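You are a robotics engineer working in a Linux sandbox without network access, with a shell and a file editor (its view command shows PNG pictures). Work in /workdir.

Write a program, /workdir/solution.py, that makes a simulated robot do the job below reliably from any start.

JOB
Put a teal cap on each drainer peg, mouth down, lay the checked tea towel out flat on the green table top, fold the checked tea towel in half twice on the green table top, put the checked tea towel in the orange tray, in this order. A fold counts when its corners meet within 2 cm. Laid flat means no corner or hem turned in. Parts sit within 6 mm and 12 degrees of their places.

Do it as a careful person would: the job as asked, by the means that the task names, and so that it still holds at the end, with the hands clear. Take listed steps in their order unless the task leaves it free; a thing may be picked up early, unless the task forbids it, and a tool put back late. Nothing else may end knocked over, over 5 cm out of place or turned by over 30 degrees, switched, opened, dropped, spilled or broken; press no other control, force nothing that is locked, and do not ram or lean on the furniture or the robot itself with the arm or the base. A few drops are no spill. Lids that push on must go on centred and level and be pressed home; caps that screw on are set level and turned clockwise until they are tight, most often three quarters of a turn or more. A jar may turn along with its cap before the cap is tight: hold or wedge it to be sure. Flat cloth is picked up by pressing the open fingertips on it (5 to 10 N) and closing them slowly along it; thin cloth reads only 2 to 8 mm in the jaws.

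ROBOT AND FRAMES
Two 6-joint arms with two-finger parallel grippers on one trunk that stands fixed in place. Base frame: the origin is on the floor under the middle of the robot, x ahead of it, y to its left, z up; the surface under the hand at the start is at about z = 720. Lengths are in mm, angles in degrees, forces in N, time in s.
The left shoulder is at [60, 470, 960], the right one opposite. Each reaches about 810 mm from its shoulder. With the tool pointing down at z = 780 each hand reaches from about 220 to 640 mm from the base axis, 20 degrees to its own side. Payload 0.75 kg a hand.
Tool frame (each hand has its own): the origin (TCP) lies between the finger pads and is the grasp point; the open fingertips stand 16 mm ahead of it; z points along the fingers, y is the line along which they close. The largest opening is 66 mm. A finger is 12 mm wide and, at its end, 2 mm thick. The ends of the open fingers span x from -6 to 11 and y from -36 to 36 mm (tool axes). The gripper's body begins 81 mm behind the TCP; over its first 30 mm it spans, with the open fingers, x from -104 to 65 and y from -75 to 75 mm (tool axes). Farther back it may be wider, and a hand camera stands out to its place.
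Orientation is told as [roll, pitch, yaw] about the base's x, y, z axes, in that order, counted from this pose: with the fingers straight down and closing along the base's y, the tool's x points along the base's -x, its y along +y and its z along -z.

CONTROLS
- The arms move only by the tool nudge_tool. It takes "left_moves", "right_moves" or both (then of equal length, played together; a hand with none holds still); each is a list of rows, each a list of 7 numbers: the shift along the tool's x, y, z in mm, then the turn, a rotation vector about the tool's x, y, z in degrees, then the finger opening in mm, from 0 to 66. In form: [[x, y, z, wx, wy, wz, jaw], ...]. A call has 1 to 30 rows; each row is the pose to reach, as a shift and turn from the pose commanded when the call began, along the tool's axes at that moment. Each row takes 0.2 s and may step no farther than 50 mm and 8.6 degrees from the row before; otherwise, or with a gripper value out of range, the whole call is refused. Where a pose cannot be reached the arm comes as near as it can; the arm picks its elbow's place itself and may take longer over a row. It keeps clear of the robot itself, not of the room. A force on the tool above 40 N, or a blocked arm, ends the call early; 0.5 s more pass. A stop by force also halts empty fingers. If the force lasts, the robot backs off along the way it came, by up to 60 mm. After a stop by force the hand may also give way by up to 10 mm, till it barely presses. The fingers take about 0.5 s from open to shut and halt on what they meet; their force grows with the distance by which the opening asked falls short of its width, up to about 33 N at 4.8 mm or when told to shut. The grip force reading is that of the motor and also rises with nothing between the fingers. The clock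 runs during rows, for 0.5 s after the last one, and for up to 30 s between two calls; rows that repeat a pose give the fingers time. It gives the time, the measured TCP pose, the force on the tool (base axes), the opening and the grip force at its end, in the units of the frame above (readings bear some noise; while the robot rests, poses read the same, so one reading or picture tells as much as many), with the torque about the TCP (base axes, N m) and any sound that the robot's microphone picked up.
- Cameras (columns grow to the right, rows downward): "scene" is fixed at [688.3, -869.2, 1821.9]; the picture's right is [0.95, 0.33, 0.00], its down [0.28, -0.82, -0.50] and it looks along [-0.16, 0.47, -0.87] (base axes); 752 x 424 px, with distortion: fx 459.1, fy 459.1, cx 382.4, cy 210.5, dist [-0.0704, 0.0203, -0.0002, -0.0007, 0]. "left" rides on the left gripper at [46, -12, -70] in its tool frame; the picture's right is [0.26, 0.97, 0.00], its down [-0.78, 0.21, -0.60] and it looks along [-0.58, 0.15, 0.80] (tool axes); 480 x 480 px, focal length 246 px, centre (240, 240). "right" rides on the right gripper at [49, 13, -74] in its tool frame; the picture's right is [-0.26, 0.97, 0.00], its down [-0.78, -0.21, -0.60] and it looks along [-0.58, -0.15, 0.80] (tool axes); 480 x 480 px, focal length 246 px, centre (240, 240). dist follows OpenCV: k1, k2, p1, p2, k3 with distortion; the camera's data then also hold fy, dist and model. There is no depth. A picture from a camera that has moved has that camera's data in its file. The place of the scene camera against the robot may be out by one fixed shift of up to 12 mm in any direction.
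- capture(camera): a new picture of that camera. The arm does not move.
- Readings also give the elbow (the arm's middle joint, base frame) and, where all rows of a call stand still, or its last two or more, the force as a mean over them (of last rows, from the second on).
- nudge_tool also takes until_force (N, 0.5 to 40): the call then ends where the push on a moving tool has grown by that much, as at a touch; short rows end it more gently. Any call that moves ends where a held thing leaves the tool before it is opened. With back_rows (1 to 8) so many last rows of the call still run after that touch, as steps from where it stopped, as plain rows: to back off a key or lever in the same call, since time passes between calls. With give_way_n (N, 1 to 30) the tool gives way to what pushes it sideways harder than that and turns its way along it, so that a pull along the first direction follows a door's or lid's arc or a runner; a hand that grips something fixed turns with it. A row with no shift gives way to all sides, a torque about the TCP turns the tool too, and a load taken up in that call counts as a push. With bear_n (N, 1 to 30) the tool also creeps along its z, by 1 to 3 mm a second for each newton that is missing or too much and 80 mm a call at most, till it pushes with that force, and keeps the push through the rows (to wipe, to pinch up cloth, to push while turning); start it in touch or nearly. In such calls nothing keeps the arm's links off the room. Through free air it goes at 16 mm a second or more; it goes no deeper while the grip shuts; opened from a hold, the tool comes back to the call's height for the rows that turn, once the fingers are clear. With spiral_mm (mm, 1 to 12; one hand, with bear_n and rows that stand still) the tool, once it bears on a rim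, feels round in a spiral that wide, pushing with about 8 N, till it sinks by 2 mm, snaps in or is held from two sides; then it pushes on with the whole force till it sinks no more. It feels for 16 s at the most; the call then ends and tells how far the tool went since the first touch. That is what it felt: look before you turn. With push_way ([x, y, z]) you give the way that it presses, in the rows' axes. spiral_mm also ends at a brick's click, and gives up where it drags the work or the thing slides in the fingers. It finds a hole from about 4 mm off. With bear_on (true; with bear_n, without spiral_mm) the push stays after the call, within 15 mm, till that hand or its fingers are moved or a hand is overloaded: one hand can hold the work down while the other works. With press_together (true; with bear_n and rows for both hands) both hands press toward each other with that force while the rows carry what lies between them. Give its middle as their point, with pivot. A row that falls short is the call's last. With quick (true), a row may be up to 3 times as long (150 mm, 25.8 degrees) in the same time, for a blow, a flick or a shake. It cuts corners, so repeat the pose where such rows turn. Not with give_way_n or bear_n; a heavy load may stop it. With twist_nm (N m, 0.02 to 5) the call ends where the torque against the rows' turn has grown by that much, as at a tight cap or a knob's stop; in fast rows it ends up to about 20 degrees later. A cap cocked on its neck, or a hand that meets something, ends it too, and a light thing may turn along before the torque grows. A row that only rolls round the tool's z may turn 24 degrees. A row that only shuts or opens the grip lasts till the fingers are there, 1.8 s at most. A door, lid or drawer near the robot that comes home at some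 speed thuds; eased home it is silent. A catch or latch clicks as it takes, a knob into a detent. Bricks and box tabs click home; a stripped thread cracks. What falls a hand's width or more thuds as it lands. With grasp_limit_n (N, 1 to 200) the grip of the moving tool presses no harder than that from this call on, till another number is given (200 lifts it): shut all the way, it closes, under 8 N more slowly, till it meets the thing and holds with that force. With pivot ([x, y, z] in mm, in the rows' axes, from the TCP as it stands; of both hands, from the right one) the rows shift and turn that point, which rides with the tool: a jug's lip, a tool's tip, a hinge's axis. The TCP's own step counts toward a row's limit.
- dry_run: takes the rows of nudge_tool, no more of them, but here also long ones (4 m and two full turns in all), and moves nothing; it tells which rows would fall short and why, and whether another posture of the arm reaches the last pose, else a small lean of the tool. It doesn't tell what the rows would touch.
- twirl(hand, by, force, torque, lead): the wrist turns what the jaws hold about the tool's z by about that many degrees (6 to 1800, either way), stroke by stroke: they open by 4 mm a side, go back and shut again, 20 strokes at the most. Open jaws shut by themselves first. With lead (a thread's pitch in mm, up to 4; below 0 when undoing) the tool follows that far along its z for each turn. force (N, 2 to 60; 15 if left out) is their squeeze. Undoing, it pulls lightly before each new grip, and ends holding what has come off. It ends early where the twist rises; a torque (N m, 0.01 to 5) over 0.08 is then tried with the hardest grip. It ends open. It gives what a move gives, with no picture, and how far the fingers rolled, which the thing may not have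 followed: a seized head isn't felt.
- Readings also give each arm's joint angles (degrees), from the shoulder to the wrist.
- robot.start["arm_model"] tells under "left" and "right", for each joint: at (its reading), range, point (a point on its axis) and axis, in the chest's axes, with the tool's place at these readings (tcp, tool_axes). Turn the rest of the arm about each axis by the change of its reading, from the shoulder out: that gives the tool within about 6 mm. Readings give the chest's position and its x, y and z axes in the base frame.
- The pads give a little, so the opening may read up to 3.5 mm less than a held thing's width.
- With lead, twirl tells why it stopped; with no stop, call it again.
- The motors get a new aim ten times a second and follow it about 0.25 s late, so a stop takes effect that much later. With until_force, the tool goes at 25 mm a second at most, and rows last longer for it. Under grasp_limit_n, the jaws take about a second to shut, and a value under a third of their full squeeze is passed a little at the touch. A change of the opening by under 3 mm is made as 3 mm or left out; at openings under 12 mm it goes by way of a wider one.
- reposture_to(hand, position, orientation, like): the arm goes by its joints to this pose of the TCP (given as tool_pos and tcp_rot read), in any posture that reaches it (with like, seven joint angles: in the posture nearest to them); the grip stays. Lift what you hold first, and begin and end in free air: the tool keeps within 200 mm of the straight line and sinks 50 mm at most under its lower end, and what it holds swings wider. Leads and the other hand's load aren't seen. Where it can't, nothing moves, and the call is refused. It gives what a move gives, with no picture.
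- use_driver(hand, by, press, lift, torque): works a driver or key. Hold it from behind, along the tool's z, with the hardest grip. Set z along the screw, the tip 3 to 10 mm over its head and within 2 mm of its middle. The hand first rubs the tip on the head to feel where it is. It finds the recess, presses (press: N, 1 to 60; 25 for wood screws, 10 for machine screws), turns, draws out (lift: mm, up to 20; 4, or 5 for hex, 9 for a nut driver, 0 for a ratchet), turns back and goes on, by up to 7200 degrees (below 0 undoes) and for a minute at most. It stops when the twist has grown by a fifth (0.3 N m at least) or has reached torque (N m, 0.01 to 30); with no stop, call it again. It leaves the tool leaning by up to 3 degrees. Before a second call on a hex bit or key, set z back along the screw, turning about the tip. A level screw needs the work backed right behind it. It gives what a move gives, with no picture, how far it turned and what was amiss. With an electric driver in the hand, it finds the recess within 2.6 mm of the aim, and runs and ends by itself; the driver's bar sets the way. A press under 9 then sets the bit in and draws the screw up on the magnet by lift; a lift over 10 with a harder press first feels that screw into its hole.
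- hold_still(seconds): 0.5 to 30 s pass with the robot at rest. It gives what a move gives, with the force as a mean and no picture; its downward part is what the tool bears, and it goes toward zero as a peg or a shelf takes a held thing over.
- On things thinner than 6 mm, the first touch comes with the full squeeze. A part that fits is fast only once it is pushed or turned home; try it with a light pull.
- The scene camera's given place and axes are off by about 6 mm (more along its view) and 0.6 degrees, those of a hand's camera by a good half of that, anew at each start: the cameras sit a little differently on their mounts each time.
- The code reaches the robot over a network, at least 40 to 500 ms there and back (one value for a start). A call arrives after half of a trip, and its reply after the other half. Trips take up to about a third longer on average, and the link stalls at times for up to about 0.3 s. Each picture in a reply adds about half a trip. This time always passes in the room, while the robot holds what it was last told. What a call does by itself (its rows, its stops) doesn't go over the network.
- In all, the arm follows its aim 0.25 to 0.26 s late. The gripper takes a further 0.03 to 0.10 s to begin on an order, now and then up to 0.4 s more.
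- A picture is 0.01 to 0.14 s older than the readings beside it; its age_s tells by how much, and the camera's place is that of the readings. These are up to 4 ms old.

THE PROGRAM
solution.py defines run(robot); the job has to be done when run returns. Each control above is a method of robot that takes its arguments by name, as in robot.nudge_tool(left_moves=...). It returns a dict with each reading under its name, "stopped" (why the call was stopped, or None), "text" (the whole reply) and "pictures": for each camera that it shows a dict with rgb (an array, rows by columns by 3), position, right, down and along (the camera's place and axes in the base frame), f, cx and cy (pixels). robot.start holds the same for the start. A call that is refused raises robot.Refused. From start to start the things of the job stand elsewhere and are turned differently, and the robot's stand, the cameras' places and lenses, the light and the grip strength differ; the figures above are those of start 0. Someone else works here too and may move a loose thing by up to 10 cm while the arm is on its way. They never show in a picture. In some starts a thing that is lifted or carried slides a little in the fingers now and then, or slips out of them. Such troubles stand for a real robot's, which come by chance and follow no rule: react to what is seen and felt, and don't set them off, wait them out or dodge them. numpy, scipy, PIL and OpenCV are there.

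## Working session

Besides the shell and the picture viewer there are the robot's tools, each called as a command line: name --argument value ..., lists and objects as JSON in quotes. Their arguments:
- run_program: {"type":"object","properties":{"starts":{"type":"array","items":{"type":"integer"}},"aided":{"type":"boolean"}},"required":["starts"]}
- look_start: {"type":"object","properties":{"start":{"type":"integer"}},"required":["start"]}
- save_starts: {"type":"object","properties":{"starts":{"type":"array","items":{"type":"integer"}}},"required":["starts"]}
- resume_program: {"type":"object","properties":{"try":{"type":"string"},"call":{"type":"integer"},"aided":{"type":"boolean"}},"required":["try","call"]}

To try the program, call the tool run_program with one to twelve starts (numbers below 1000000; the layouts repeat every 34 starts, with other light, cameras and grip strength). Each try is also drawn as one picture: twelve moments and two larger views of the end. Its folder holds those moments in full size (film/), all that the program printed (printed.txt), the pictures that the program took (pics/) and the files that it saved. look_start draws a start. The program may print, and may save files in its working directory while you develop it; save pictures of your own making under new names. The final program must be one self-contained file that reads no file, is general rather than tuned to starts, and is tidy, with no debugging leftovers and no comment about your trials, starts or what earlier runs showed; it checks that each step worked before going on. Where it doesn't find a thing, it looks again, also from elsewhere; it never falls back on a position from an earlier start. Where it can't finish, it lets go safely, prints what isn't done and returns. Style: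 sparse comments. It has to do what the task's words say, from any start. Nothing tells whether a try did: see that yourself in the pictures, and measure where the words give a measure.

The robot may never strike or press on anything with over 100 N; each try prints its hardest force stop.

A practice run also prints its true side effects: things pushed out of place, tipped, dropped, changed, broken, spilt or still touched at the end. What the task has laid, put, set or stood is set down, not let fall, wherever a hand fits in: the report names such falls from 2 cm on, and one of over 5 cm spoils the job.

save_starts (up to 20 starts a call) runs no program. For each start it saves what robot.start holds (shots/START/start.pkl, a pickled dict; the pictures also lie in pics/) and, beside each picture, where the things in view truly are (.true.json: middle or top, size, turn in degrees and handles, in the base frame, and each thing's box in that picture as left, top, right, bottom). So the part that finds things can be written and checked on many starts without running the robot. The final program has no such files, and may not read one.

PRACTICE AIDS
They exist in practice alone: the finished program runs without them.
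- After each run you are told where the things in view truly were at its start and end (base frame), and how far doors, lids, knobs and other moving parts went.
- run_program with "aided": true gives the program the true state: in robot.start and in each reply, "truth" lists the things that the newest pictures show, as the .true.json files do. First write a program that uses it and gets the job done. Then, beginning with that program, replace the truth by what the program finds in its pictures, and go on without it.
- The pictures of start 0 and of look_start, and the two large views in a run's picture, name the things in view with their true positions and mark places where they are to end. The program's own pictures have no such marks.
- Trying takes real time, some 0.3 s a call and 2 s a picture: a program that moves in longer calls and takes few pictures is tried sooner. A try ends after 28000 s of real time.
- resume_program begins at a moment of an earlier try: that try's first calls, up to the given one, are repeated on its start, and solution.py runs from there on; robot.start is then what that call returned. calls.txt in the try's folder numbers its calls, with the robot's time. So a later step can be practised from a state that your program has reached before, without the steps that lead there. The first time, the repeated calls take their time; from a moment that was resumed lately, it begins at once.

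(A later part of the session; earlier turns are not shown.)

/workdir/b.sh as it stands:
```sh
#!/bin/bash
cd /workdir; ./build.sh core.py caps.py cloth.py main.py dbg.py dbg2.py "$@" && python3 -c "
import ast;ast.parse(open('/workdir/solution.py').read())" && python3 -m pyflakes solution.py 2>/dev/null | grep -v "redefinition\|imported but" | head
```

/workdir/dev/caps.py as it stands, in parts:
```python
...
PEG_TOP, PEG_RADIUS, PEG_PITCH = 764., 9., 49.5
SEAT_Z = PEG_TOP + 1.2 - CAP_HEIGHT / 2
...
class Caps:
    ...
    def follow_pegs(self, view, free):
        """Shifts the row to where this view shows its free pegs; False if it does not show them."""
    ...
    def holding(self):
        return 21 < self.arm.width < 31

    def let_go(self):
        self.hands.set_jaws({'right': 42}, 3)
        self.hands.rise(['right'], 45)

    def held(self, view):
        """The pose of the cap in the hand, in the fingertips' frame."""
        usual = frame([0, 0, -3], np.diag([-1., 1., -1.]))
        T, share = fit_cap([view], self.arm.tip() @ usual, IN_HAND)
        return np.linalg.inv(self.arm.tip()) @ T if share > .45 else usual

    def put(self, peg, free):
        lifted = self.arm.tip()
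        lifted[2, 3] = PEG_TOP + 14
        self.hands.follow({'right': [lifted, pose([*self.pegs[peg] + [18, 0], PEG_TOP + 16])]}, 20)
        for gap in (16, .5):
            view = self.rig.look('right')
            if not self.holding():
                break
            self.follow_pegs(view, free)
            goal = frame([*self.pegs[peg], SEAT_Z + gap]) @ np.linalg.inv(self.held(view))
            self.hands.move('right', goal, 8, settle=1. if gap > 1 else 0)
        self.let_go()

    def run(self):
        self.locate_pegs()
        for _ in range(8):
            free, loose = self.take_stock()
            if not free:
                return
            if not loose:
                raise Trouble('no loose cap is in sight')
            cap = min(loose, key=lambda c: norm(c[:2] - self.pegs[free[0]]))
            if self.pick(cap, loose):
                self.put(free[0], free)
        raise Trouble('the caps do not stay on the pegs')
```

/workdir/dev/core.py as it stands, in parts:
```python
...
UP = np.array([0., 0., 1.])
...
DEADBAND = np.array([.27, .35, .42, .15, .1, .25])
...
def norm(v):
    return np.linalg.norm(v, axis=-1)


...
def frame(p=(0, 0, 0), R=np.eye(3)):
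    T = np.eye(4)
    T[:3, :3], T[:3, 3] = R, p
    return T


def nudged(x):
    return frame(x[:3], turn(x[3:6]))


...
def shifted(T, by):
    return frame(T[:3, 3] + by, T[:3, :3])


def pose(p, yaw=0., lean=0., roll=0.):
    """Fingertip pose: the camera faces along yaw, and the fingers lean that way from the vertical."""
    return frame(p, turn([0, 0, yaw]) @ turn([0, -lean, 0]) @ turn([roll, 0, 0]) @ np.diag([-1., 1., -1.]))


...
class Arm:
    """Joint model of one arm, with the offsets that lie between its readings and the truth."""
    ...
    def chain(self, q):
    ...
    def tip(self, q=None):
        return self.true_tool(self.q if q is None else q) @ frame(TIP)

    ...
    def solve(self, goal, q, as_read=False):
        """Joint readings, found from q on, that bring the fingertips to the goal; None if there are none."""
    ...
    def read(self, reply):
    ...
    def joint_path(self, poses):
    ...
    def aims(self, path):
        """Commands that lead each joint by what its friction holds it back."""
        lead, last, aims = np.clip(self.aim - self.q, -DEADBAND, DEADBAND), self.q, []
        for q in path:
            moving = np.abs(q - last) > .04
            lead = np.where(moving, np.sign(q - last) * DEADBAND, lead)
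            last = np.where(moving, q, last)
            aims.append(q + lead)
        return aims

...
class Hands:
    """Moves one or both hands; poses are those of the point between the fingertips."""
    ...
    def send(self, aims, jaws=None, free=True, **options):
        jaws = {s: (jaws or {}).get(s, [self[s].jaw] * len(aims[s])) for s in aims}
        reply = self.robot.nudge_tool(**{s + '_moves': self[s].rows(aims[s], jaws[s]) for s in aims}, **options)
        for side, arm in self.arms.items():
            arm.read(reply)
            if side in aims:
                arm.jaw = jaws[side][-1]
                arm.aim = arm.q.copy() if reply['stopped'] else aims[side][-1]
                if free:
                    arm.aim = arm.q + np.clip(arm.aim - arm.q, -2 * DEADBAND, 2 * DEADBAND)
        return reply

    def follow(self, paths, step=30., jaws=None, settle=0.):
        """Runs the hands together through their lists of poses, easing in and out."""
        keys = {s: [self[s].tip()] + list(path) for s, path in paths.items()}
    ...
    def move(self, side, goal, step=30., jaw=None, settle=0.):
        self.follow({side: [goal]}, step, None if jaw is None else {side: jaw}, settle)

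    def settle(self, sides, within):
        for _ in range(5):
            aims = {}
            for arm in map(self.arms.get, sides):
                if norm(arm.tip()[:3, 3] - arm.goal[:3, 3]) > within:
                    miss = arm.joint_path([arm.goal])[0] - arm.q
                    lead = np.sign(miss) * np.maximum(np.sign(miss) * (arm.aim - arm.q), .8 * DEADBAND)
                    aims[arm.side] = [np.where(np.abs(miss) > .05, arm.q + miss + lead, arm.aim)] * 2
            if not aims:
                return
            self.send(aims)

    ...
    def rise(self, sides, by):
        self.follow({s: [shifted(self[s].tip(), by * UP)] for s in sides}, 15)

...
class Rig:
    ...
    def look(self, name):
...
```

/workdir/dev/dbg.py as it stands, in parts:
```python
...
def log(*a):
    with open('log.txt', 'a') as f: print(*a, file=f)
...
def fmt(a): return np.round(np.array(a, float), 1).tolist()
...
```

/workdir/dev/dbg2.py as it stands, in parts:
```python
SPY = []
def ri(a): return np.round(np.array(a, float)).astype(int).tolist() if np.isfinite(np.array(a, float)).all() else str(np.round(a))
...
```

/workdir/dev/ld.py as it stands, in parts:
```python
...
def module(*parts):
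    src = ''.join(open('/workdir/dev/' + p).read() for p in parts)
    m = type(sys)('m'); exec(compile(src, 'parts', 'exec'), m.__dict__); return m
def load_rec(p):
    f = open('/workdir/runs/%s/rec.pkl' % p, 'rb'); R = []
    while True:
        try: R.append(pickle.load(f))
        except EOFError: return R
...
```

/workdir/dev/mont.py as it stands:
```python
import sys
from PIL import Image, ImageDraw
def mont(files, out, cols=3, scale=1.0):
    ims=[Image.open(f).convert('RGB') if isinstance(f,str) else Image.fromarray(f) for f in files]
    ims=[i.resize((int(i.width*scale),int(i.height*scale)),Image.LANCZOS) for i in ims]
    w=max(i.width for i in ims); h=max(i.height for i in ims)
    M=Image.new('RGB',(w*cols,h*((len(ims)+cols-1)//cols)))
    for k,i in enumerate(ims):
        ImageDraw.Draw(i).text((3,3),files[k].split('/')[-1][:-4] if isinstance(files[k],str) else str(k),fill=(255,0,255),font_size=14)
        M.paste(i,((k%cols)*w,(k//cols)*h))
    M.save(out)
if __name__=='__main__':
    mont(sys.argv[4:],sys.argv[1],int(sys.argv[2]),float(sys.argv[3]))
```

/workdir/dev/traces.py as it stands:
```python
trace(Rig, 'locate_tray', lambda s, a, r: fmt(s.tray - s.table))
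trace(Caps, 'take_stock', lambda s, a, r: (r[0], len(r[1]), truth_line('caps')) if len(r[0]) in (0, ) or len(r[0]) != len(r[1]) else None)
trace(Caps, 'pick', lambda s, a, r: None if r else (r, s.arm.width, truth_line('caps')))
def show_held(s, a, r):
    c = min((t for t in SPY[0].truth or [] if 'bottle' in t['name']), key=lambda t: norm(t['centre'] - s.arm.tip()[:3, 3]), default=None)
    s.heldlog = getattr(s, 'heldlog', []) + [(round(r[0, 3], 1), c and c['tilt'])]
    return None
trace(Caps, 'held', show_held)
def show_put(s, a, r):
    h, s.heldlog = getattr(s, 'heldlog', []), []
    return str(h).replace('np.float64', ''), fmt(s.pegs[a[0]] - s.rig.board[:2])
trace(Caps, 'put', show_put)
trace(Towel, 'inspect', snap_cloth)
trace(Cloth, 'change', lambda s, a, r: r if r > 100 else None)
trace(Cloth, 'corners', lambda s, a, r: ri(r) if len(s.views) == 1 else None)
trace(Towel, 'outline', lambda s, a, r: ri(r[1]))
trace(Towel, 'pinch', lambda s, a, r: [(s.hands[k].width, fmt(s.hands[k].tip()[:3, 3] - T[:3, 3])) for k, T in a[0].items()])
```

```bash
cd /workdir && cat > dev/hunt.py <<'EOF'
import sys; sys.path.insert(0,'/workdir/dev')
from ld import *
np.set_printoptions(precision=2, suppress=True, linewidth=220)
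m = module('core.py')
R = load_rec(sys.argv[1]); a, b = int(sys.argv[2]), int(sys.argv[3])
arm = m.Arm('right', R[0][2]); Tc = arm.chain(arm.q)[0]; qa = arm.q.copy()
for n,(name,kw,q) in enumerate(R[1:b],1):
    if name!='nudge_tool': continue
    q0=arm.q.copy(); qa0=qa.copy()
    arm.read(q)
    if 'right_moves' in kw:
        r = np.array(kw['right_moves'][-1]); Tc = Tc @ m.nudged(r)
        if q['stopped']: Tc = arm.chain(arm.q)[0]
        qa = arm.solve(Tc, arm.q, as_read=True)
        if n>=a: print(n, len(kw['right_moves']), 'tip', arm.tip()[:3,3].round(1), 'dcmd', qa-qa0, 'dq', arm.q-q0, 'lead', qa-arm.q, 'F', arm.force, arm.width)
EOF
python3 dev/hunt.py 019_start1 22 72
```

```text
23 7 tip [ 287.3 -465.4  785.5] dcmd [-17.2  -14.61  38.98  -5.44 -43.84 -15.92] dq [-17.28 -15.03  38.94  -4.6  -43.62 -15.67] lead [-0.23 -0.48  0.68 -0.32 -0.4   0.  ] F [ 6.3  1.1 -3.6] 45.9
25 4 tip [ 286.1 -469.3  747.9] dcmd [-0.16  9.81  0.8  -0.56 -9.88  0.27] dq [ -0.04   8.43   1.22  -0.29 -10.05  -0.36] lead [-0.34  0.9   0.26 -0.59 -0.23  0.63] F [ 2.2 -1.   2.6] 45.9
26 2 tip [ 285.5 -469.4  745.3] dcmd [ 0.    0.43 -0.75 -0.39  0.22  0.84] dq [ 0.02  0.78 -0.28 -0.22 -0.    1.05] lead [-0.36  0.55 -0.21 -0.75 -0.02  0.42] F [-5.1 -0.6  2.4] 45.9
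27 2 tip [ 283.5 -469.8  745.8] dcmd [ 0.   -0.97  0.67 -0.17  0.21 -0.69] dq [-0.01 -0.09 -0.05 -0.39  0.74 -0.02] lead [-0.35 -0.34  0.5  -0.53 -0.54 -0.25] F [ 1.9  0.6 -6.1] 45.9
29 3 tip [ 285.7 -469.9  731.3] dcmd [-0.    4.47  0.01  0.53 -4.18 -0.14] dq [-0.01  3.52  0.03  0.99 -4.24 -1.2 ] lead [-0.35  0.61  0.49 -0.99 -0.48  0.81] F [0.4 1.  3.4] 45.9
30 2 tip [ 285.3 -471.5  730.1] dcmd [-0.    0.07  0.17 -0.6  -0.06  0.86] dq [ 0.01  0.27  0.03 -1.28 -0.3   1.49] lead [-0.36  0.41  0.63 -0.31 -0.24  0.18] F [ 0.9 -0.1  2.7] 45.9
31 2 tip [ 282.8 -470.2  730. ] dcmd [ 0.01 -0.69  0.14  0.72  0.24 -0.73] dq [-0.01 -0.08  0.3   0.98  0.08 -0.89] lead [-0.35 -0.2   0.46 -0.58 -0.08  0.34] F [ 4.   1.4 -6.8] 45.9
32 2 tip [ 285.1 -470.1  731.2] dcmd [ 0.   -0.14 -1.05 -0.42  0.18  0.4 ] dq [-0.01 -0.18 -0.31  0.1   0.29 -0.21] lead [-0.34 -0.16 -0.28 -1.1  -0.19  0.95] F [-0.4  0.9 -5.4] 45.9
33 2 tip [ 286.1 -470.4  731.6] dcmd [ 0.    0.   -0.    0.01 -0.   -0.01] dq [-0.08 -0.02 -0.2  -0.03  0.22  0.16] lead [-0.26 -0.14 -0.08 -1.06 -0.4   0.78] F [-0.72  0.93 -2.03] 27.3
34 9 tip [ 387.6 -449.8  783.8] dcmd [  3.97   1.6  -22.67  -0.42  21.57   3.82] dq [  3.5    0.89 -22.31  -1.18  21.33   3.98] lead [ 0.21  0.57 -0.43 -0.3  -0.16  0.62] F [-6.2 -1.   2.5] 27.3
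36 4 tip [ 388.4 -448.8  783.4] dcmd [-0. -0. -0. -0.  0. -0.] dq [ 0.2   0.22 -0.27 -0.1   0.15  0.51] lead [ 0.    0.35 -0.17 -0.19 -0.3   0.11] F [-5.35 -0.41  1.21] 42.2
37 4 tip [ 388.5 -447.8  826.6] dcmd [-0.22 -7.08 -2.17 -0.05  8.54 -0.06] dq [-0.05 -5.98 -2.1  -0.09  8.48 -0.16] lead [-0.17 -0.76 -0.24 -0.15 -0.24  0.21] F [ 0.2  1.1 -4.4] 42.2
38 5 tip [ 358.4 -348.4  863.4] dcmd [ 14.38   7.63 -14.89   6.17  27.18  11.83] dq [ 13.92   6.42 -14.8    5.58  26.98  11.85] lead [ 0.3   0.46 -0.32  0.43 -0.05  0.2 ] F [-7.3 -2.5  0.2] 66.0
40 6 tip [ 431.4 -440.4  776.8] dcmd [-13.53   6.05   7.65  -5.54 -32.32 -11.24] dq [-13.02   6.17   6.87  -5.19 -32.05 -10.84] lead [-0.21  0.34  0.46  0.08 -0.32 -0.21] F [1.6 0.6 2.2] 45.0
42 4 tip [ 433.8 -439.1  738.3] dcmd [ 0.78  5.8  -0.7   0.39 -5.92  0.63] dq [ 0.13  5.86 -0.19  0.69 -5.77 -0.16] lead [ 0.44  0.27 -0.06 -0.23 -0.47  0.58] F [-6.5 -1.3  2.4] 45.0
43 2 tip [ 434.1 -439.7  738.2] dcmd [-0.   -0.63  0.75 -0.56 -0.13  0.29] dq [ 0.09  0.01 -0.01 -0.5  -0.1   0.39] lead [ 0.34 -0.36  0.69 -0.29 -0.5   0.48] F [ 4.4 -0.4 -0.8] 45.0
44 2 tip [ 432.6 -440.7  737.9] dcmd [-0.48 -0.07  0.28 -0.07  0.   -0.69] dq [-0.01 -0.09  0.28 -0.39 -0.08 -0.02] lead [-0.13 -0.34  0.69  0.03 -0.41 -0.19] F [ 5.6  1.1 -2.3] 45.0
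46 3 tip [ 433.7 -440.1  723.9] dcmd [-0.05  3.09 -1.17  0.48 -2.18 -0.08] dq [ 0.02  2.28 -0.39  0.4  -1.89 -0.28] lead [-0.19  0.47 -0.08  0.12 -0.7   0.01] F [-7.  -0.5  5.3] 45.0
47 2 tip [ 434.3 -439.7  722.1] dcmd [-0.07  0.13  0.75  0.01 -0.31  0.45] dq [-0.03  0.26  0.03  0.3  -0.49  0.26] lead [-0.22  0.35  0.63 -0.18 -0.52  0.19] F [1.7 0.3 2.1] 45.0
48 2 tip [ 431.4 -441.2  721.2] dcmd [ 0.   -0.76  0.25 -0.35  0.28 -0.38] dq [ 0.01 -0.02  0.32 -0.6   0.09  0.01] lead [-0.23 -0.39  0.55  0.07 -0.34 -0.2 ] F [ 4.6  1.7 -2.6] 45.0
49 2 tip [ 432.9 -440.   722.3] dcmd [-0.   -0.13 -0.9   0.32  0.09 -0.1 ] dq [-0.01 -0.04 -0.26  0.51  0.2  -0.33] lead [-0.22 -0.48 -0.09 -0.12 -0.45  0.03] F [-2.   0.4 -2.8] 45.0
50 2 tip [ 434.  -439.9  722.9] dcmd [ 0.  0. -0.  0. -0.  0.] dq [-0.05  0.03 -0.26  0.09  0.23  0.06] lead [-0.17 -0.5   0.17 -0.22 -0.68 -0.03] F [-1.03  0.22 -1.17] 26.7
51 7 tip [ 387.5 -447.9  781.7] dcmd [ -1.24 -14.86  11.21  -0.33   4.18  -1.21] dq [ -1.   -14.75  10.74  -0.4    4.    -0.79] lead [-0.41 -0.62  0.63 -0.14 -0.5  -0.44] F [ 5.2  0.5 -4.5] 26.7
53 4 tip [ 373.  -446.7  772.4] dcmd [-0.17  3.79 -2.21  0.75  5.15 -0.51] dq [-0.22  2.87 -1.63  0.69  4.87 -0.91] lead [-0.37  0.3   0.06 -0.08 -0.22 -0.04] F [-5.7 -0.1  2.2] 26.7
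54 2 tip [ 370.4 -448.1  771.4] dcmd [-0.22  0.01  0.75 -0.28  0.27  0.46] dq [-0.25  0.09  0.22  0.01  0.19  0.04] lead [-0.33  0.22  0.58 -0.38 -0.13  0.38] F [3.5 0.3 1.4] 26.7
55 2 tip [ 368.6 -450.   771.6] dcmd [ 0.   -0.63  0.11 -0.29  0.09  0.14] dq [-0.17  0.02 -0.   -0.41  0.49  0.04] lead [-0.16 -0.43  0.7  -0.25 -0.54  0.48] F [ 3.8 -0.1 -2.7] 26.7
56 2 tip [ 369.1 -447.6  770.8] dcmd [ 0.7  -0.15  0.11  0.42 -0.4   0.1 ] dq [ 0.4   0.02  0.13  0.12 -0.46  0.29] lead [ 0.14 -0.6   0.68  0.05 -0.48  0.29] F [ 5.6  0.  -2.2] 26.7
57 2 tip [ 368.6 -447.6  771.2] dcmd [-0.43 -0.17  0.   -0.    0.28 -0.64] dq [ 0.   -0.17  0.19  0.01 -0.11 -0.01] lead [-0.29 -0.6   0.49  0.04 -0.09 -0.34] F [ 6.3 -0.3 -5.2] 26.7
58 2 tip [ 369.7 -448.1  772.2] dcmd [-0.2  -0.01 -0.88 -0.    0.18 -0.18] dq [-0.24  0.02 -0.32  0.28  0.4  -0.62] lead [-0.24 -0.63 -0.07 -0.24 -0.31  0.1 ] F [-1.1  0.7 -3.8] 26.7
60 2 tip [ 368.7 -449.7  770.8] dcmd [ 0.13 -0.1   1.27 -0.32 -0.97  0.64] dq [-0.05 -0.17  0.66 -0.4  -0.98  0.55] lead [-0.07 -0.56  0.55 -0.16 -0.3   0.19] F [ 7.6  0.4 -5. ] 26.7
61 2 tip [ 368.1 -448.   771.4] dcmd [ 0.49 -0.21  0.    0.27  0.18 -0.44] dq [ 0.31 -0.21  0.18  0.   -0.08  0.02] lead [ 0.1  -0.56  0.37  0.11 -0.05 -0.26] F [ 5.7 -1.1 -4.2] 26.7
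62 2 tip [ 368.9 -447.7  772.5] dcmd [-0.43 -0.01 -0.75  0.07  0.17 -0.1 ] dq [-0.17 -0.03 -0.25  0.41  0.38 -0.47] lead [-0.16 -0.54 -0.13 -0.23 -0.26  0.11] F [-2.3  2.1 -3.1] 26.7
63 2 tip [ 370.1 -448.   772.6] dcmd [-0.07 -0.    0.   -0.33 -0.28  0.49] dq [-0.05  0.03 -0.12 -0.02 -0.11 -0.13] lead [-0.19 -0.57 -0.01 -0.55 -0.43  0.73] F [ 0.4  0.5 -2.9] 26.7
64 2 tip [ 370.8 -449.2  772.2] dcmd [ 0.    0.01  0.67 -0.33 -0.12  0.51] dq [-0.01 -0.03  0.09 -0.4  -0.36  0.48] lead [-0.17 -0.53  0.57 -0.48 -0.19  0.76] F [ 6.4  0.5 -3.5] 26.7
65 2 tip [ 368.  -448.9  771.7] dcmd [-0.    0.    0.07  0.42  0.27 -0.  ] dq [-0.01 -0.04  0.32  0.12  0.11  0.78] lead [-0.17 -0.49  0.32 -0.18 -0.04 -0.03] F [ 3.2 -0.4 -3.6] 26.7
67 4 tip [ 370.3 -448.8  761.4] dcmd [ 0.63  3.43  0.45 -0.03 -3.84 -0.68] dq [ 0.21  1.56  0.18 -0.2  -2.44 -0.18] lead [ 0.25  1.38  0.59 -0.01 -1.43 -0.52] F [-3.  -1.5 19.8] 27.3
68 2 tip [ 372.2 -448.9  754.4] dcmd [-0.49  1.03 -0.03  0.19 -1.09 -0.55] dq [-0.08  1.05  0.15  0.3  -1.79 -0.98] lead [-0.17  1.37  0.41 -0.12 -0.73 -0.09] F [-0.5 -1.  18.5] 27.0
69 2 tip [ 372.5 -448.7  754.5] dcmd [ 0.   -0.01 -0.74 -0.39  0.69  0.71] dq [ 0.02  0.19 -0.33 -0.    0.44  0.12] lead [-0.18  1.17 -0.   -0.5  -0.49  0.5 ] F [-4.5  0.  12.9] 27.0
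70 2 tip [ 372.6 -448.7  754.6] dcmd [-0.07 -0.98  0.68 -0.11  0.23  0.32] dq [-0.   -0.01 -0.02 -0.    0.03  0.2 ] lead [-0.24  0.19  0.7  -0.61 -0.28  0.62] F [4.3 0.9 5.2] 27.0
71 2 tip [ 370.6 -450.   754.5] dcmd [-0.07 -0.21  0.24 -0.1   0.21  0.12] dq [-0.03 -0.07  0.19 -0.49  0.18  0.86] lead [-0.28  0.05  0.75 -0.22 -0.25 -0.13] F [5.2 0.1 1.5] 26.4
```

```bash
cd /workdir && cat > dev/creep.py <<'EOF'
import sys; sys.path.insert(0,'/workdir/dev')
from ld import *
np.set_printoptions(precision=2, suppress=True, linewidth=220)
R = load_rec(sys.argv[1]); a, b = int(sys.argv[2]), int(sys.argv[3]); s=sys.argv[4]
for n,(name,kw,q) in enumerate(R[1:b],1):
    if n<a: continue
    if name=='capture':
        p=q['pictures'][kw['camera']]
        if kw['camera']==s: print(n,'cap',q.get('time_s'),p['position'])
    else:
        mv=kw.get(s+'_moves'); 
        print(n, q['time_s'], q[s+'_tool_pos'], q[s+'_joint angles'], q[s+'_ft_force'], None if mv is None else (len(mv), np.round(mv[-1],1)))
EOF
python3 dev/creep.py 019_start1 18 36 left; python3 dev/creep.py 019_start1 22 40 right
```

```text
18 cap None [312.2 287.  919.7]
20 36.6 [331.2, 417.8, 913.6] [9.5, -8.1, 0.0, 128.5, 2.3, 59.4, 7.0] [6.8, -1.1, -0.8] (5, array([ 75.1, 117.1, -68.1,   1. ,  -0.1, -18.4,  66. ]))
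21 43.0 [329.2, 418.5, 913.3] [9.4, -8.3, 0.0, 128.9, 2.3, 59.4, 6.9] [5.7, -1.6, -1.5] None
23 46.0 [329.0, 418.6, 913.2] [9.4, -8.4, 0.0, 128.9, 2.3, 59.4, 6.9] [3.8, -0.7, 0.2] None
25 48.3 [328.8, 418.7, 913.2] [9.3, -8.4, 0.0, 129.0, 2.3, 59.4, 6.9] [4.4, -2.0, -0.1] None
26 49.5 [328.8, 418.8, 913.1] [9.3, -8.4, 0.0, 129.0, 2.3, 59.4, 6.9] [3.7, -1.8, -0.9] None
27 50.8 [328.7, 418.8, 913.1] [9.3, -8.4, 0.0, 129.0, 2.3, 59.4, 6.9] [3.8, -1.1, -1.9] None
29 52.8 [328.7, 418.8, 913.2] [9.3, -8.4, 0.0, 129.0, 2.3, 59.4, 6.9] [4.2, -0.3, -1.3] None
30 54.0 [328.6, 418.9, 913.2] [9.3, -8.4, 0.0, 129.0, 2.3, 59.4, 6.9] [3.1, -1.9, -1.2] None
31 55.2 [328.6, 418.9, 913.2] [9.3, -8.4, 0.0, 129.0, 2.3, 59.4, 6.9] [2.4, -1.1, -0.8] None
32 56.5 [328.5, 418.9, 913.2] [9.3, -8.4, 0.0, 129.0, 2.3, 59.4, 6.9] [3.2, -0.4, -0.7] None
33 58.4 [328.5, 419.0, 913.2] [9.3, -8.5, 0.0, 129.0, 2.3, 59.4, 6.9] [3.3, -1.2, -1.1] None
34 61.0 [328.4, 419.0, 913.2] [9.3, -8.5, 0.0, 129.1, 2.3, 59.4, 6.9] [1.7, -1.1, -1.2] None
22 cap None [ 352.1 -344.2  961.2]
23 46.0 [291.3, -466.3, 801.4] [-1.8, 3.4, 0.0, 144.8, 5.7, 33.2, -6.1] [6.3, 1.1, -3.6] (7, array([  47.8, -125.5,   87.9,    2.2,  -21.3,    0.8,   46. ]))
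24 cap None [ 244.  -458.   877.5]
25 48.3 [290.0, -469.9, 763.8] [-1.8, 11.8, 0.0, 146.0, 5.4, 23.2, -6.4] [2.2, -1.0, 2.6] (4, array([ 2.4, -6.3, 41.5,  1. ,  0.8,  0.4, 46. ]))
26 49.5 [289.6, -470.1, 761.2] [-1.8, 12.7, 0.0, 145.7, 5.2, 23.1, -5.4] [-5.1, -0.6, 2.4] (2, array([-4. , -0.6,  0.2,  0.1, -0.1,  0.5, 46. ]))
27 50.8 [287.7, -470.4, 761.7] [-1.8, 12.5, 0.0, 145.7, 4.8, 23.9, -5.4] [1.9, 0.6, -6.1] (2, array([ 3.1, -0.1, -2.6,  0.1, -0.1, -0.9, 46. ]))
28 cap None [ 242.1 -460.2  838.5]
29 52.8 [289.7, -470.5, 747.2] [-1.8, 16.1, 0.0, 145.7, 5.8, 19.6, -6.6] [0.4, 1.0, 3.4] (3, array([ 1.2, -0.9, 18.1,  0.1,  0.3,  0.5, 46. ]))
30 54.0 [289.3, -472.0, 746.0] [-1.8, 16.3, 0.0, 145.7, 4.5, 19.4, -5.1] [0.9, -0.1, 2.7] (2, array([ 1.5, -0.7,  0.5,  0.2,  0.2,  0.3, 46. ]))
31 55.2 [286.9, -470.8, 745.9] [-1.8, 16.3, 0.0, 146.0, 5.5, 19.4, -6.0] [4.0, 1.4, -6.8] (2, array([-0.6,  0.9, -2.5, -0.2, -0.3, -0.1, 46. ]))
32 56.5 [289.2, -470.7, 747.1] [-1.8, 16.1, 0.0, 145.7, 5.6, 19.7, -6.2] [-0.4, 0.9, -5.4] (2, array([-8.7, -0.5, -2.4,  0.1, -1. , -0. , 46. ]))
33 58.4 [290.2, -471.0, 747.5] [-1.9, 16.1, 0.0, 145.6, 5.6, 19.8, -6.1] [0.6, 1.3, 0.0] (2, array([-0.,  0.,  0.,  0.,  0.,  0.,  0.]))
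34 61.0 [391.7, -450.6, 799.7] [1.6, 17.0, 0.0, 123.2, 4.4, 41.2, -2.1] [-6.2, -1.0, 2.5] (9, array([-100. ,   26.9,  -50.3,   -1.1,    0.6,   -1.3,    0. ]))
35 cap None [ 345.3 -442.4  875.8]
36 63.1 [392.5, -449.6, 799.3] [1.8, 17.2, 0.0, 123.0, 4.3, 41.3, -1.6] [-4.8, -0.6, 1.0] (4, array([ 0., -0.,  0., -0.,  0.,  0., 42.]))
37 64.7 [392.7, -448.6, 842.4] [1.8, 11.2, 0.0, 120.8, 4.2, 49.9, -1.7] [0.2, 1.1, -4.4] (4, array([ -1.8,   2.5, -49.9,  -0.4,  -0.7,  -0.3,  42. ]))
38 66.5 [367.8, -349.3, 876.8] [15.7, 17.6, 0.0, 106.2, 9.8, 76.7, 10.1] [-7.3, -2.5, 0.2] (5, array([ 27.9, 105.5, -21.8,  -1.5,  21.5,  -0.5,  66. ]))
39 cap None [ 350.2 -344.1  964.9]
```

```bash
cd /workdir && cat > dev/hunt2.py <<'EOF'
import sys; sys.path.insert(0,'/workdir/dev')
from ld import *
from scipy.optimize import least_squares
np.set_printoptions(precision=2, suppress=True, linewidth=220)
m = module('core.py')
for run,b,side in [('019_start1',270,'right'),('019_start12',135,'right'),('012_start60',60,'left'),('012_start108',60,'right')]:
    R = load_rec(run)
    arm = m.Arm(side, R[0][2]); Tc = arm.chain(arm.q)[0]; D=[]
    for n,(name,kw,q) in enumerate(R[1:b],1):
        if name!='nudge_tool': continue
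        q0=arm.q.copy(); arm.read(q)
        if side+'_moves' in kw:
            if q['stopped'] or 'short' in q['text']: break
            Tc = Tc @ m.nudged(np.array(kw[side+'_moves'][-1]))
            T,ax,pt=arm.chain(arm.q)
            tau=-(np.cross(ax,T[:3,3]-pt)@arm.force/1000+ax@np.array(q[side+'_moment']))
            D.append((arm.q.copy(),Tc.copy(),tau,arm.q-q0,np.array(q[side+'_tool_pos'])-T[:3,3]))
    p0=D[0][1][:3,3]
    tau=np.array([d[2] for d in D]); dq=np.array([d[3] for d in D])
    def E(x):
        W=m.frame(p0)@m.nudged(x[:6])@m.frame(-p0)
        return np.array([arm.solve(W@d[1],d[0],as_read=True)-d[0] for d in D])
    x=np.zeros(12)
    res=lambda x:(E(x)-tau*x[6:12]).ravel()
    for it in range(2):
        r=res(x); J=np.transpose([(res(x+.3*d)-r)/.3 for d in np.eye(12)]); x=x-np.linalg.lstsq(J,r,rcond=None)[0]
    e=E(x); print(run,len(D),'W',x[:6],'K',57.3/x[6:],'\n res',res(x).reshape(-1,6).std(0),'lead sd',e.std(0), 'model miss',np.abs([d[4] for d in D]).max(0))
    for j in range(6):
        p=e[dq[:,j]>1.5,j];n=e[dq[:,j]<-1.5,j]; p2=e[(dq[:,j]>.15)&(dq[:,j]<.7),j];n2=e[(dq[:,j]<-.15)&(dq[:,j]>-.7),j]
        print('  ',j,'+ %.2f sd %.2f   - %.2f sd %.2f | small + %.2f sd %.2f   - %.2f sd %.2f'%(p.mean(),p.std(),n.mean(),n.std(),p2.mean(),p2.std(),n2.mean(),n2.std()))
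EOF
python3 dev/hunt2.py 2>/dev/null
```

```text
019_start1 178 W [ 0.76  0.48  1.64  0.11 -0.27  0.08] K [  257.9    195.26   275.98    76.97 -7778.58    22.79] 
 res [0.21 0.44 0.23 0.3  0.27 0.31] lead sd [0.22 0.53 0.45 0.33 0.28 0.37] model miss [0. 0. 0.]
   0 + 0.23 sd 0.13   - -0.24 sd 0.12 | small + 0.27 sd 0.11   - -0.13 sd 0.12
   1 + 0.21 sd 0.30   - -0.53 sd 0.45 | small + 0.34 sd 0.34   - -0.49 sd 0.46
   2 + 0.25 sd 0.19   - -0.66 sd 0.29 | small + 0.23 sd 0.12   - -0.41 sd 0.16
   3 + 0.46 sd 0.23   - 0.03 sd 0.14 | small + -0.01 sd 0.21   - -0.13 sd 0.24
   4 + 0.08 sd 0.27   - -0.29 sd 0.26 | small + -0.16 sd 0.16   - -0.11 sd 0.21
   5 + 0.18 sd 0.22   - -0.45 sd 0.24 | small + 0.15 sd 0.28   - 0.03 sd 0.37
019_start12 95 W [1.65 0.41 0.62 0.25 0.21 0.02] K [     79.27     184.78     299.41     256.77 -165849.14      22.15] 
 res [0.22 0.46 0.27 0.23 0.3  0.26] lead sd [0.34 0.66 0.43 0.23 0.3  0.31] model miss [0. 0. 0.]
   0 + 0.36 sd 0.11   - -0.37 sd 0.12 | small + 0.38 sd 0.11   - -0.29 sd 0.11
   1 + 0.44 sd 0.17   - -0.76 sd 0.19 | small + 0.41 sd 0.08   - -0.77 sd 0.09
   2 + 0.23 sd 0.28   - -0.67 sd 0.29 | small + 0.19 sd 0.27   - -0.31 sd 0.17
   3 + 0.38 sd 0.24   - 0.05 sd 0.16 | small + 0.01 sd 0.17   - -0.03 sd 0.20
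   4 + 0.16 sd 0.30   - -0.25 sd 0.33 | small + -0.08 sd 0.21   - -0.10 sd 0.14
   5 + 0.22 sd 0.17   - -0.34 sd 0.28 | small + 0.15 sd 0.26   - -0.04 sd 0.22
012_start60 25 W [ 0.   -0.06  0.74 -0.71  0.08  0.18] K [ 121.5   170.66  323.22 -399.31  845.74   15.14] 
 res [0.3  0.62 0.28 0.43 0.27 0.48] lead sd [0.34 0.9  0.5  0.43 0.29 0.58] model miss [0.44 0.31 0.52]
   0 + 0.15 sd 0.29   - -0.23 sd 0.41 | small + 0.18 sd 0.01   - -0.36 sd 0.00
   1 + 0.49 sd 0.48   - -1.02 sd 0.49 | small + 0.77 sd 0.08   - -1.41 sd 0.00
   2 + 0.33 sd 0.20   - -0.50 sd 0.39 | small + -0.48 sd 0.42   - -0.33 sd 0.33
   3 + -0.09 sd 0.49   - -0.15 sd 0.30 | small + -0.01 sd 0.07   - 0.03 sd 0.19
   4 + -0.03 sd 0.40   - -0.17 sd 0.20 | small + -0.11 sd 0.17   - -0.21 sd 0.15
   5 + 0.50 sd 0.18   - -0.37 sd 0.57 | small + 0.06 sd 0.26   - -0.20 sd 0.00
012_start108 28 W [ 2.17  0.16  1.08 -0.27 -0.52 -0.07] K [ 104.02  290.14  318.81   89.45 1034.25   23.15] 
 res [0.28 0.55 0.44 0.28 0.31 0.31] lead sd [0.37 0.67 0.59 0.32 0.3  0.39] model miss [0. 0. 0.]
   0 + 0.12 sd 0.26   - -0.39 sd 0.35 | small + 0.21 sd 0.04   - -0.14 sd 0.00
   1 + 0.42 sd 0.41   - -0.69 sd 0.82 | small + -0.09 sd 0.22   - nan sd nan
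   2 + 0.00 sd 0.38   - -0.60 sd 0.63 | small + -0.61 sd 0.00   - -0.53 sd 0.00
   3 + 0.02 sd 0.27   - -0.20 sd 0.49 | small + -0.13 sd 0.37   - -0.04 sd 0.25
   4 + -0.02 sd 0.29   - -0.20 sd 0.26 | small + -0.30 sd 0.00   - -0.11 sd 0.32
   5 + 0.44 sd 0.17   - -0.41 sd 0.23 | small + 0.03 sd 0.24   - 0.01 sd 0.48
```

```bash
cd /workdir && python3 - <<'EOF'
import re
p='dev/core.py'; s=open(p).read()
s=s.replace("""            moving = np.abs(q - last) > .04
""","""            moving = np.abs(q - last) > DEADBAND / 3
""")
s=s.replace("""        for side, arm in self.arms.items():
            arm.read(reply)
            if side in aims:
                arm.jaw = jaws[side][-1]
                arm.aim = arm.q.copy() if reply['stopped'] else aims[side][-1]
                if free:
                    arm.aim = arm.q + np.clip(arm.aim - arm.q, -2 * DEADBAND, 2 * DEADBAND)
        return reply
""","""        for side, arm in self.arms.items():
            before = arm.q
            arm.read(reply)
            if side in aims:
                arm.jaw = jaws[side][-1]
                arm.aim = arm.q.copy() if reply['stopped'] else aims[side][-1]
                if free:
                    lead = np.clip(arm.aim - arm.q, -2 * DEADBAND, 2 * DEADBAND)
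                    arm.aim = arm.q + np.where(np.abs(arm.q - before) > .2, (lead + np.sign(lead) * DEADBAND) / 2, lead)
        return reply
""")
s=s.replace("""                if norm(arm.tip()[:3, 3] - arm.goal[:3, 3]) > within:
                    miss = arm.joint_path([arm.goal])[0] - arm.q
                    lead = np.sign(miss) * np.maximum(np.sign(miss) * (arm.aim - arm.q), .8 * DEADBAND)
                    aims[arm.side] = [np.where(np.abs(miss) > .05, arm.q + miss + lead, arm.aim)] * 2
""","""                off = (arm.goal[:3, 3] - arm.tip()[:3, 3]) * [1, 1, .5]
                if norm(off) > within:
                    miss = arm.joint_path([shifted(arm.tip(), off)])[0] - arm.q
                    lead = np.sign(miss) * np.maximum(np.sign(miss) * (arm.aim - arm.q), .6 * DEADBAND)
                    aims[arm.side] = [np.where(np.abs(miss) > .07, arm.q + miss + lead, arm.aim)] * 2
""")
open(p,'w').write(s)
p='dev/caps.py'; s=open(p).read()
a=s.index("    def put(self, peg, free):"); b=s.index("    def run(self):")
s=s[:a]+'''    def put(self, peg, free):
        lifted = self.arm.tip()
        lifted[2, 3] = PEG_TOP + 14
        self.hands.follow({'right': [lifted, pose([*self.pegs[peg] + [18, 0], PEG_TOP + 16])]}, 20)
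        for _ in range(4):
            view = self.rig.look('right')
            if not self.holding():
                break
            self.follow_pegs(view, free)
            seat = frame([*self.pegs[peg], SEAT_Z]) @ np.linalg.inv(self.held(view))
            self.hands.move('right', shifted(seat, 16 * UP), 8, settle=1.2)
            self.hands.move('right', shifted(seat, 5 * UP), 3)
            if self.arm.tip()[2, 3] < seat[2, 3] + 8:
                self.hands.move('right', shifted(self.arm.tip(), (seat[2, 3] - self.arm.tip()[2, 3]) * UP), 4)
                break
            self.hands.rise(['right'], 10)
        self.let_go()

'''+s[b:]
open(p,'w').write(s)
EOF
cat >> dev/traces.py <<'EOF'
old_follow = Hands.follow
def new_follow(self, paths, step=30., jaws=None, settle=0.):
    n0 = SPY[0].n; old_follow(self, paths, step, jaws, settle)
    if step <= 8 and list(paths) == ['right']:
        a = self['right']; log('      f', SPY[0].n, 'calls', SPY[0].n - n0, 'z', ri(a.goal[2, 3]), 'miss', fmt(a.tip()[:3, 3] - a.goal[:3, 3]), 'Fz', a.force[2])
Hands.follow = new_follow
EOF
./b.sh
```

```text
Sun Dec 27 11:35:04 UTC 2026
```

run_program --starts '[1,12,3,20]' --aided true

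```text
start 1: the program ran to its end; ended at 135 s after 80 calls; force stops 0; side effects: none; picture: runs/020_start1/film.png
truly, at the start (base frame, mm): teal bottle cap middle [285.0, -468.0, 734.0], turned -90.0 degrees; teal bottle cap middle [275.0, -409.0, 734.0], turned -40.0 degrees; teal bottle cap middle [285.0, -350.0, 734.0], turned 10.0 degrees; teal bottle cap middle [275.0, -291.0, 734.0], turned 60.0 degrees; teal bottle cap middle [285.0, -232.0, 734.0], turned 110.0 degrees; checked tea towel middle [418.0, 239.0, 720.0], its own corners [[165.0, 168.0, 673.0], [573.0, 13.0, 722.0], [690.0, 307.0, 721.0], [254.0, 462.0, 721.0]], 100% lying open; orange tray top [563.0, -350.0, 724.0], turned 0.0 degrees; cap drainer middle [370.0, -350.0, 746.0], turned 0.0 degrees; draining board middle [328.0, -350.0, 724.0], turned 0.0 degrees; orange tray middle [563.0, -350.0, 735.0], turned 0.0 degrees; folded yellow t-shirt middle [421.0, -638.0, 751.0], turned -89.0 degrees; folded yellow t-shirt middle [419.0, -635.0, 730.0], turned -91.0 degrees
truly, at the end (base frame, mm): teal bottle cap middle [372.0, -448.0, 759.0], turned -91.0 degrees; teal bottle cap middle [275.0, -409.0, 734.0], turned -40.0 degrees; teal bottle cap middle [285.0, -350.0, 734.0], turned 10.0 degrees; teal bottle cap middle [275.0, -291.0, 734.0], turned 60.0 degrees; teal bottle cap middle [285.0, -232.0, 734.0], turned 110.0 degrees; checked tea towel middle [418.0, 239.0, 720.0], its own corners [[165.0, 168.0, 673.0], [573.0, 13.0, 722.0], [690.0, 307.0, 721.0], [254.0, 462.0, 721.0]], 100% lying open; green table top top [498.0, -150.0, 720.0], turned -90.0 degrees; cap drainer middle [370.0, -350.0, 746.0], turned 0.0 degrees; draining board middle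 [328.0, -350.0, 724.0], turned 0.0 degrees; folded yellow t-shirt middle [421.0, -638.0, 751.0], turned -89.0 degrees; folded yellow t-shirt middle [419.0, -635.0, 730.0], turned -91.0 degrees; orange tray middle [563.0, -350.0, 735.0], turned 0.0 degrees

start 12: the program ran to its end; ended at 205 s after 129 calls; force stops 0; side effects: none; picture: runs/020_start12/film.png
truly, at the start (base frame, mm): teal bottle cap middle [335.0, -518.0, 734.0], turned -90.0 degrees; teal bottle cap middle [325.0, -459.0, 734.0], turned -40.0 degrees; teal bottle cap middle [335.0, -400.0, 734.0], turned 10.0 degrees; teal bottle cap middle [325.0, -341.0, 734.0], turned 60.0 degrees; teal bottle cap middle [335.0, -282.0, 734.0], turned 110.0 degrees; checked tea towel middle [426.0, 154.0, 718.0], its own corners [[233.0, 44.0, 637.0], [609.0, -48.0, 722.0], [684.0, 260.0, 721.0], [233.0, 351.0, 712.0]], 97% lying open; green table top top [548.0, -200.0, 720.0], turned -90.0 degrees; orange tray top [613.0, -400.0, 724.0], turned 0.0 degrees; draining board middle [378.0, -400.0, 724.0], turned 0.0 degrees; cap drainer middle [420.0, -400.0, 746.0], turned 0.0 degrees; orange tray middle [613.0, -400.0, 735.0], turned 0.0 degrees; folded yellow t-shirt middle [471.0, -688.0, 751.0], turned -89.0 degrees; folded yellow t-shirt middle [469.0, -685.0, 730.0], turned -91.0 degrees
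truly, at the end (base frame, mm): teal bottle cap middle [420.0, -500.0, 759.0], turned -90.0 degrees; teal bottle cap middle [419.0, -450.0, 759.0], turned -40.0 degrees; teal bottle cap middle [335.0, -282.0, 734.0], turned 110.0 degrees; checked tea towel middle [426.0, 154.0, 718.0], its own corners [[233.0, 44.0, 637.0], [609.0, -48.0, 722.0], [684.0, 260.0, 721.0], [233.0, 351.0, 712.0]], 97% lying open; green table top top [548.0, -200.0, 720.0], turned -90.0 degrees; orange tray top [613.0, -400.0, 724.0], turned 0.0 degrees; cap drainer middle [420.0, -400.0, 746.0], turned 0.0 degrees; draining board middle [378.0, -400.0, 724.0], turned 0.0 degrees; folded yellow t-shirt middle [471.0, -688.0, 751.0], turned -89.0 degrees; folded yellow t-shirt middle [469.0, -685.0, 730.0], turned -91.0 degrees; orange tray middle [613.0, -400.0, 735.0], turned 0.0 degrees

start 3: the program ran to its end; ended at 205 s after 125 calls; force stops 0; side effects: none; picture: runs/020_start3/film.png
truly, at the start (base frame, mm): teal bottle cap middle [285.0, -468.0, 734.0], turned -90.0 degrees; teal bottle cap middle [275.0, -409.0, 734.0], turned -40.0 degrees; teal bottle cap middle [285.0, -350.0, 734.0], turned 10.0 degrees; teal bottle cap middle [275.0, -291.0, 734.0], turned 60.0 degrees; teal bottle cap middle [285.0, -232.0, 734.0], turned 110.0 degrees; checked tea towel middle [449.0, 200.0, 721.0], its own corners [[204.0, 46.0, 721.0], [667.0, 34.0, 722.0], [687.0, 349.0, 721.0], [224.0, 362.0, 721.0]], 100% lying open; green table top top [498.0, -150.0, 720.0], turned -90.0 degrees; orange tray top [563.0, -350.0, 724.0], turned 0.0 degrees; cap drainer middle [370.0, -350.0, 746.0], turned 0.0 degrees; draining board middle [328.0, -350.0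, 724.0], turned 0.0 degrees; orange tray middle [563.0, -350.0, 735.0], turned 0.0 degrees; folded yellow t-shirt middle [421.0, -638.0, 751.0], turned -89.0 degrees; folded yellow t-shirt middle [419.0, -635.0, 730.0], turned -91.0 degrees
truly, at the end (base frame, mm): teal bottle cap middle [370.0, -450.0, 759.0], turned -91.0 degrees; teal bottle cap middle [368.0, -400.0, 759.0], turned -41.0 degrees; checked tea towel middle [449.0, 200.0, 721.0], its own corners [[204.0, 46.0, 721.0], [667.0, 34.0, 722.0], [687.0, 349.0, 721.0], [224.0, 362.0, 721.0]], 100% lying open; green table top top [498.0, -150.0, 720.0], turned -90.0 degrees; orange tray top [563.0, -350.0, 724.0], turned 0.0 degrees; cap drainer middle [370.0, -350.0, 746.0], turned 0.0 degrees; draining board middle [328.0, -350.0, 724.0], turned 0.0 degrees; folded yellow t-shirt middle [421.0, -638.0, 751.0], turned -89.0 degrees; folded yellow t-shirt middle [419.0, -635.0, 730.0], turned -91.0 degrees; orange tray middle [563.0, -350.0, 735.0], turned 0.0 degrees

start 20: the program ran to its end; ended at 140 s after 101 calls; force stops 0; side effects: none; picture: runs/020_start20/film.png
truly, at the start (base frame, mm): teal bottle cap middle [285.0, -468.0, 734.0], turned -90.0 degrees; teal bottle cap middle [275.0, -409.0, 734.0], turned -40.0 degrees; teal bottle cap middle [285.0, -350.0, 734.0], turned 10.0 degrees; teal bottle cap middle [275.0, -291.0, 734.0], turned 60.0 degrees; teal bottle cap middle [285.0, -232.0, 734.0], turned 110.0 degrees; checked tea towel middle [430.0, 263.0, 721.0], its own corners [[213.0, 72.0, 721.0], [671.0, 133.0, 722.0], [641.0, 448.0, 721.0], [183.0, 387.0, 718.0]], 100% lying open; green table top top [498.0, -150.0, 720.0], turned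 -90.0 degrees; orange tray top [563.0, -350.0, 724.0], turned 0.0 degrees; cap drainer middle [370.0, -350.0, 746.0], turned 0.0 degrees; draining board middle [328.0, -350.0, 724.0], turned 0.0 degrees; folded yellow t-shirt middle [421.0, -638.0, 751.0], turned -89.0 degrees; folded yellow t-shirt middle [419.0, -635.0, 730.0], turned -91.0 degrees; orange tray middle [563.0, -350.0, 735.0], turned 0.0 degrees
truly, at the end (base frame, mm): teal bottle cap middle [369.0, -450.0, 759.0], turned -90.0 degrees; teal bottle cap middle [369.0, -401.0, 759.0], turned -39.0 degrees; teal bottle cap middle [285.0, -350.0, 734.0], turned 10.0 degrees; teal bottle cap middle [275.0, -291.0, 734.0], turned 60.0 degrees; checked tea towel middle [430.0, 263.0, 721.0], its own corners [[213.0, 72.0, 721.0], [671.0, 133.0, 722.0], [641.0, 448.0, 721.0], [183.0, 387.0, 718.0]], 100% lying open; green table top top [498.0, -150.0, 720.0], turned -90.0 degrees; orange tray top [563.0, -350.0, 724.0], turned 0.0 degrees; cap drainer middle [370.0, -350.0, 746.0], turned 0.0 degrees; draining board middle [328.0, -350.0, 724.0], turned 0.0 degrees; folded yellow t-shirt middle [421.0, -638.0, 751.0], turned -89.0 degrees; folded yellow t-shirt middle [419.0, -635.0, 730.0], turned -91.0 degrees; orange tray middle [563.0, -350.0, 735.0], turned 0.0 degrees
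```

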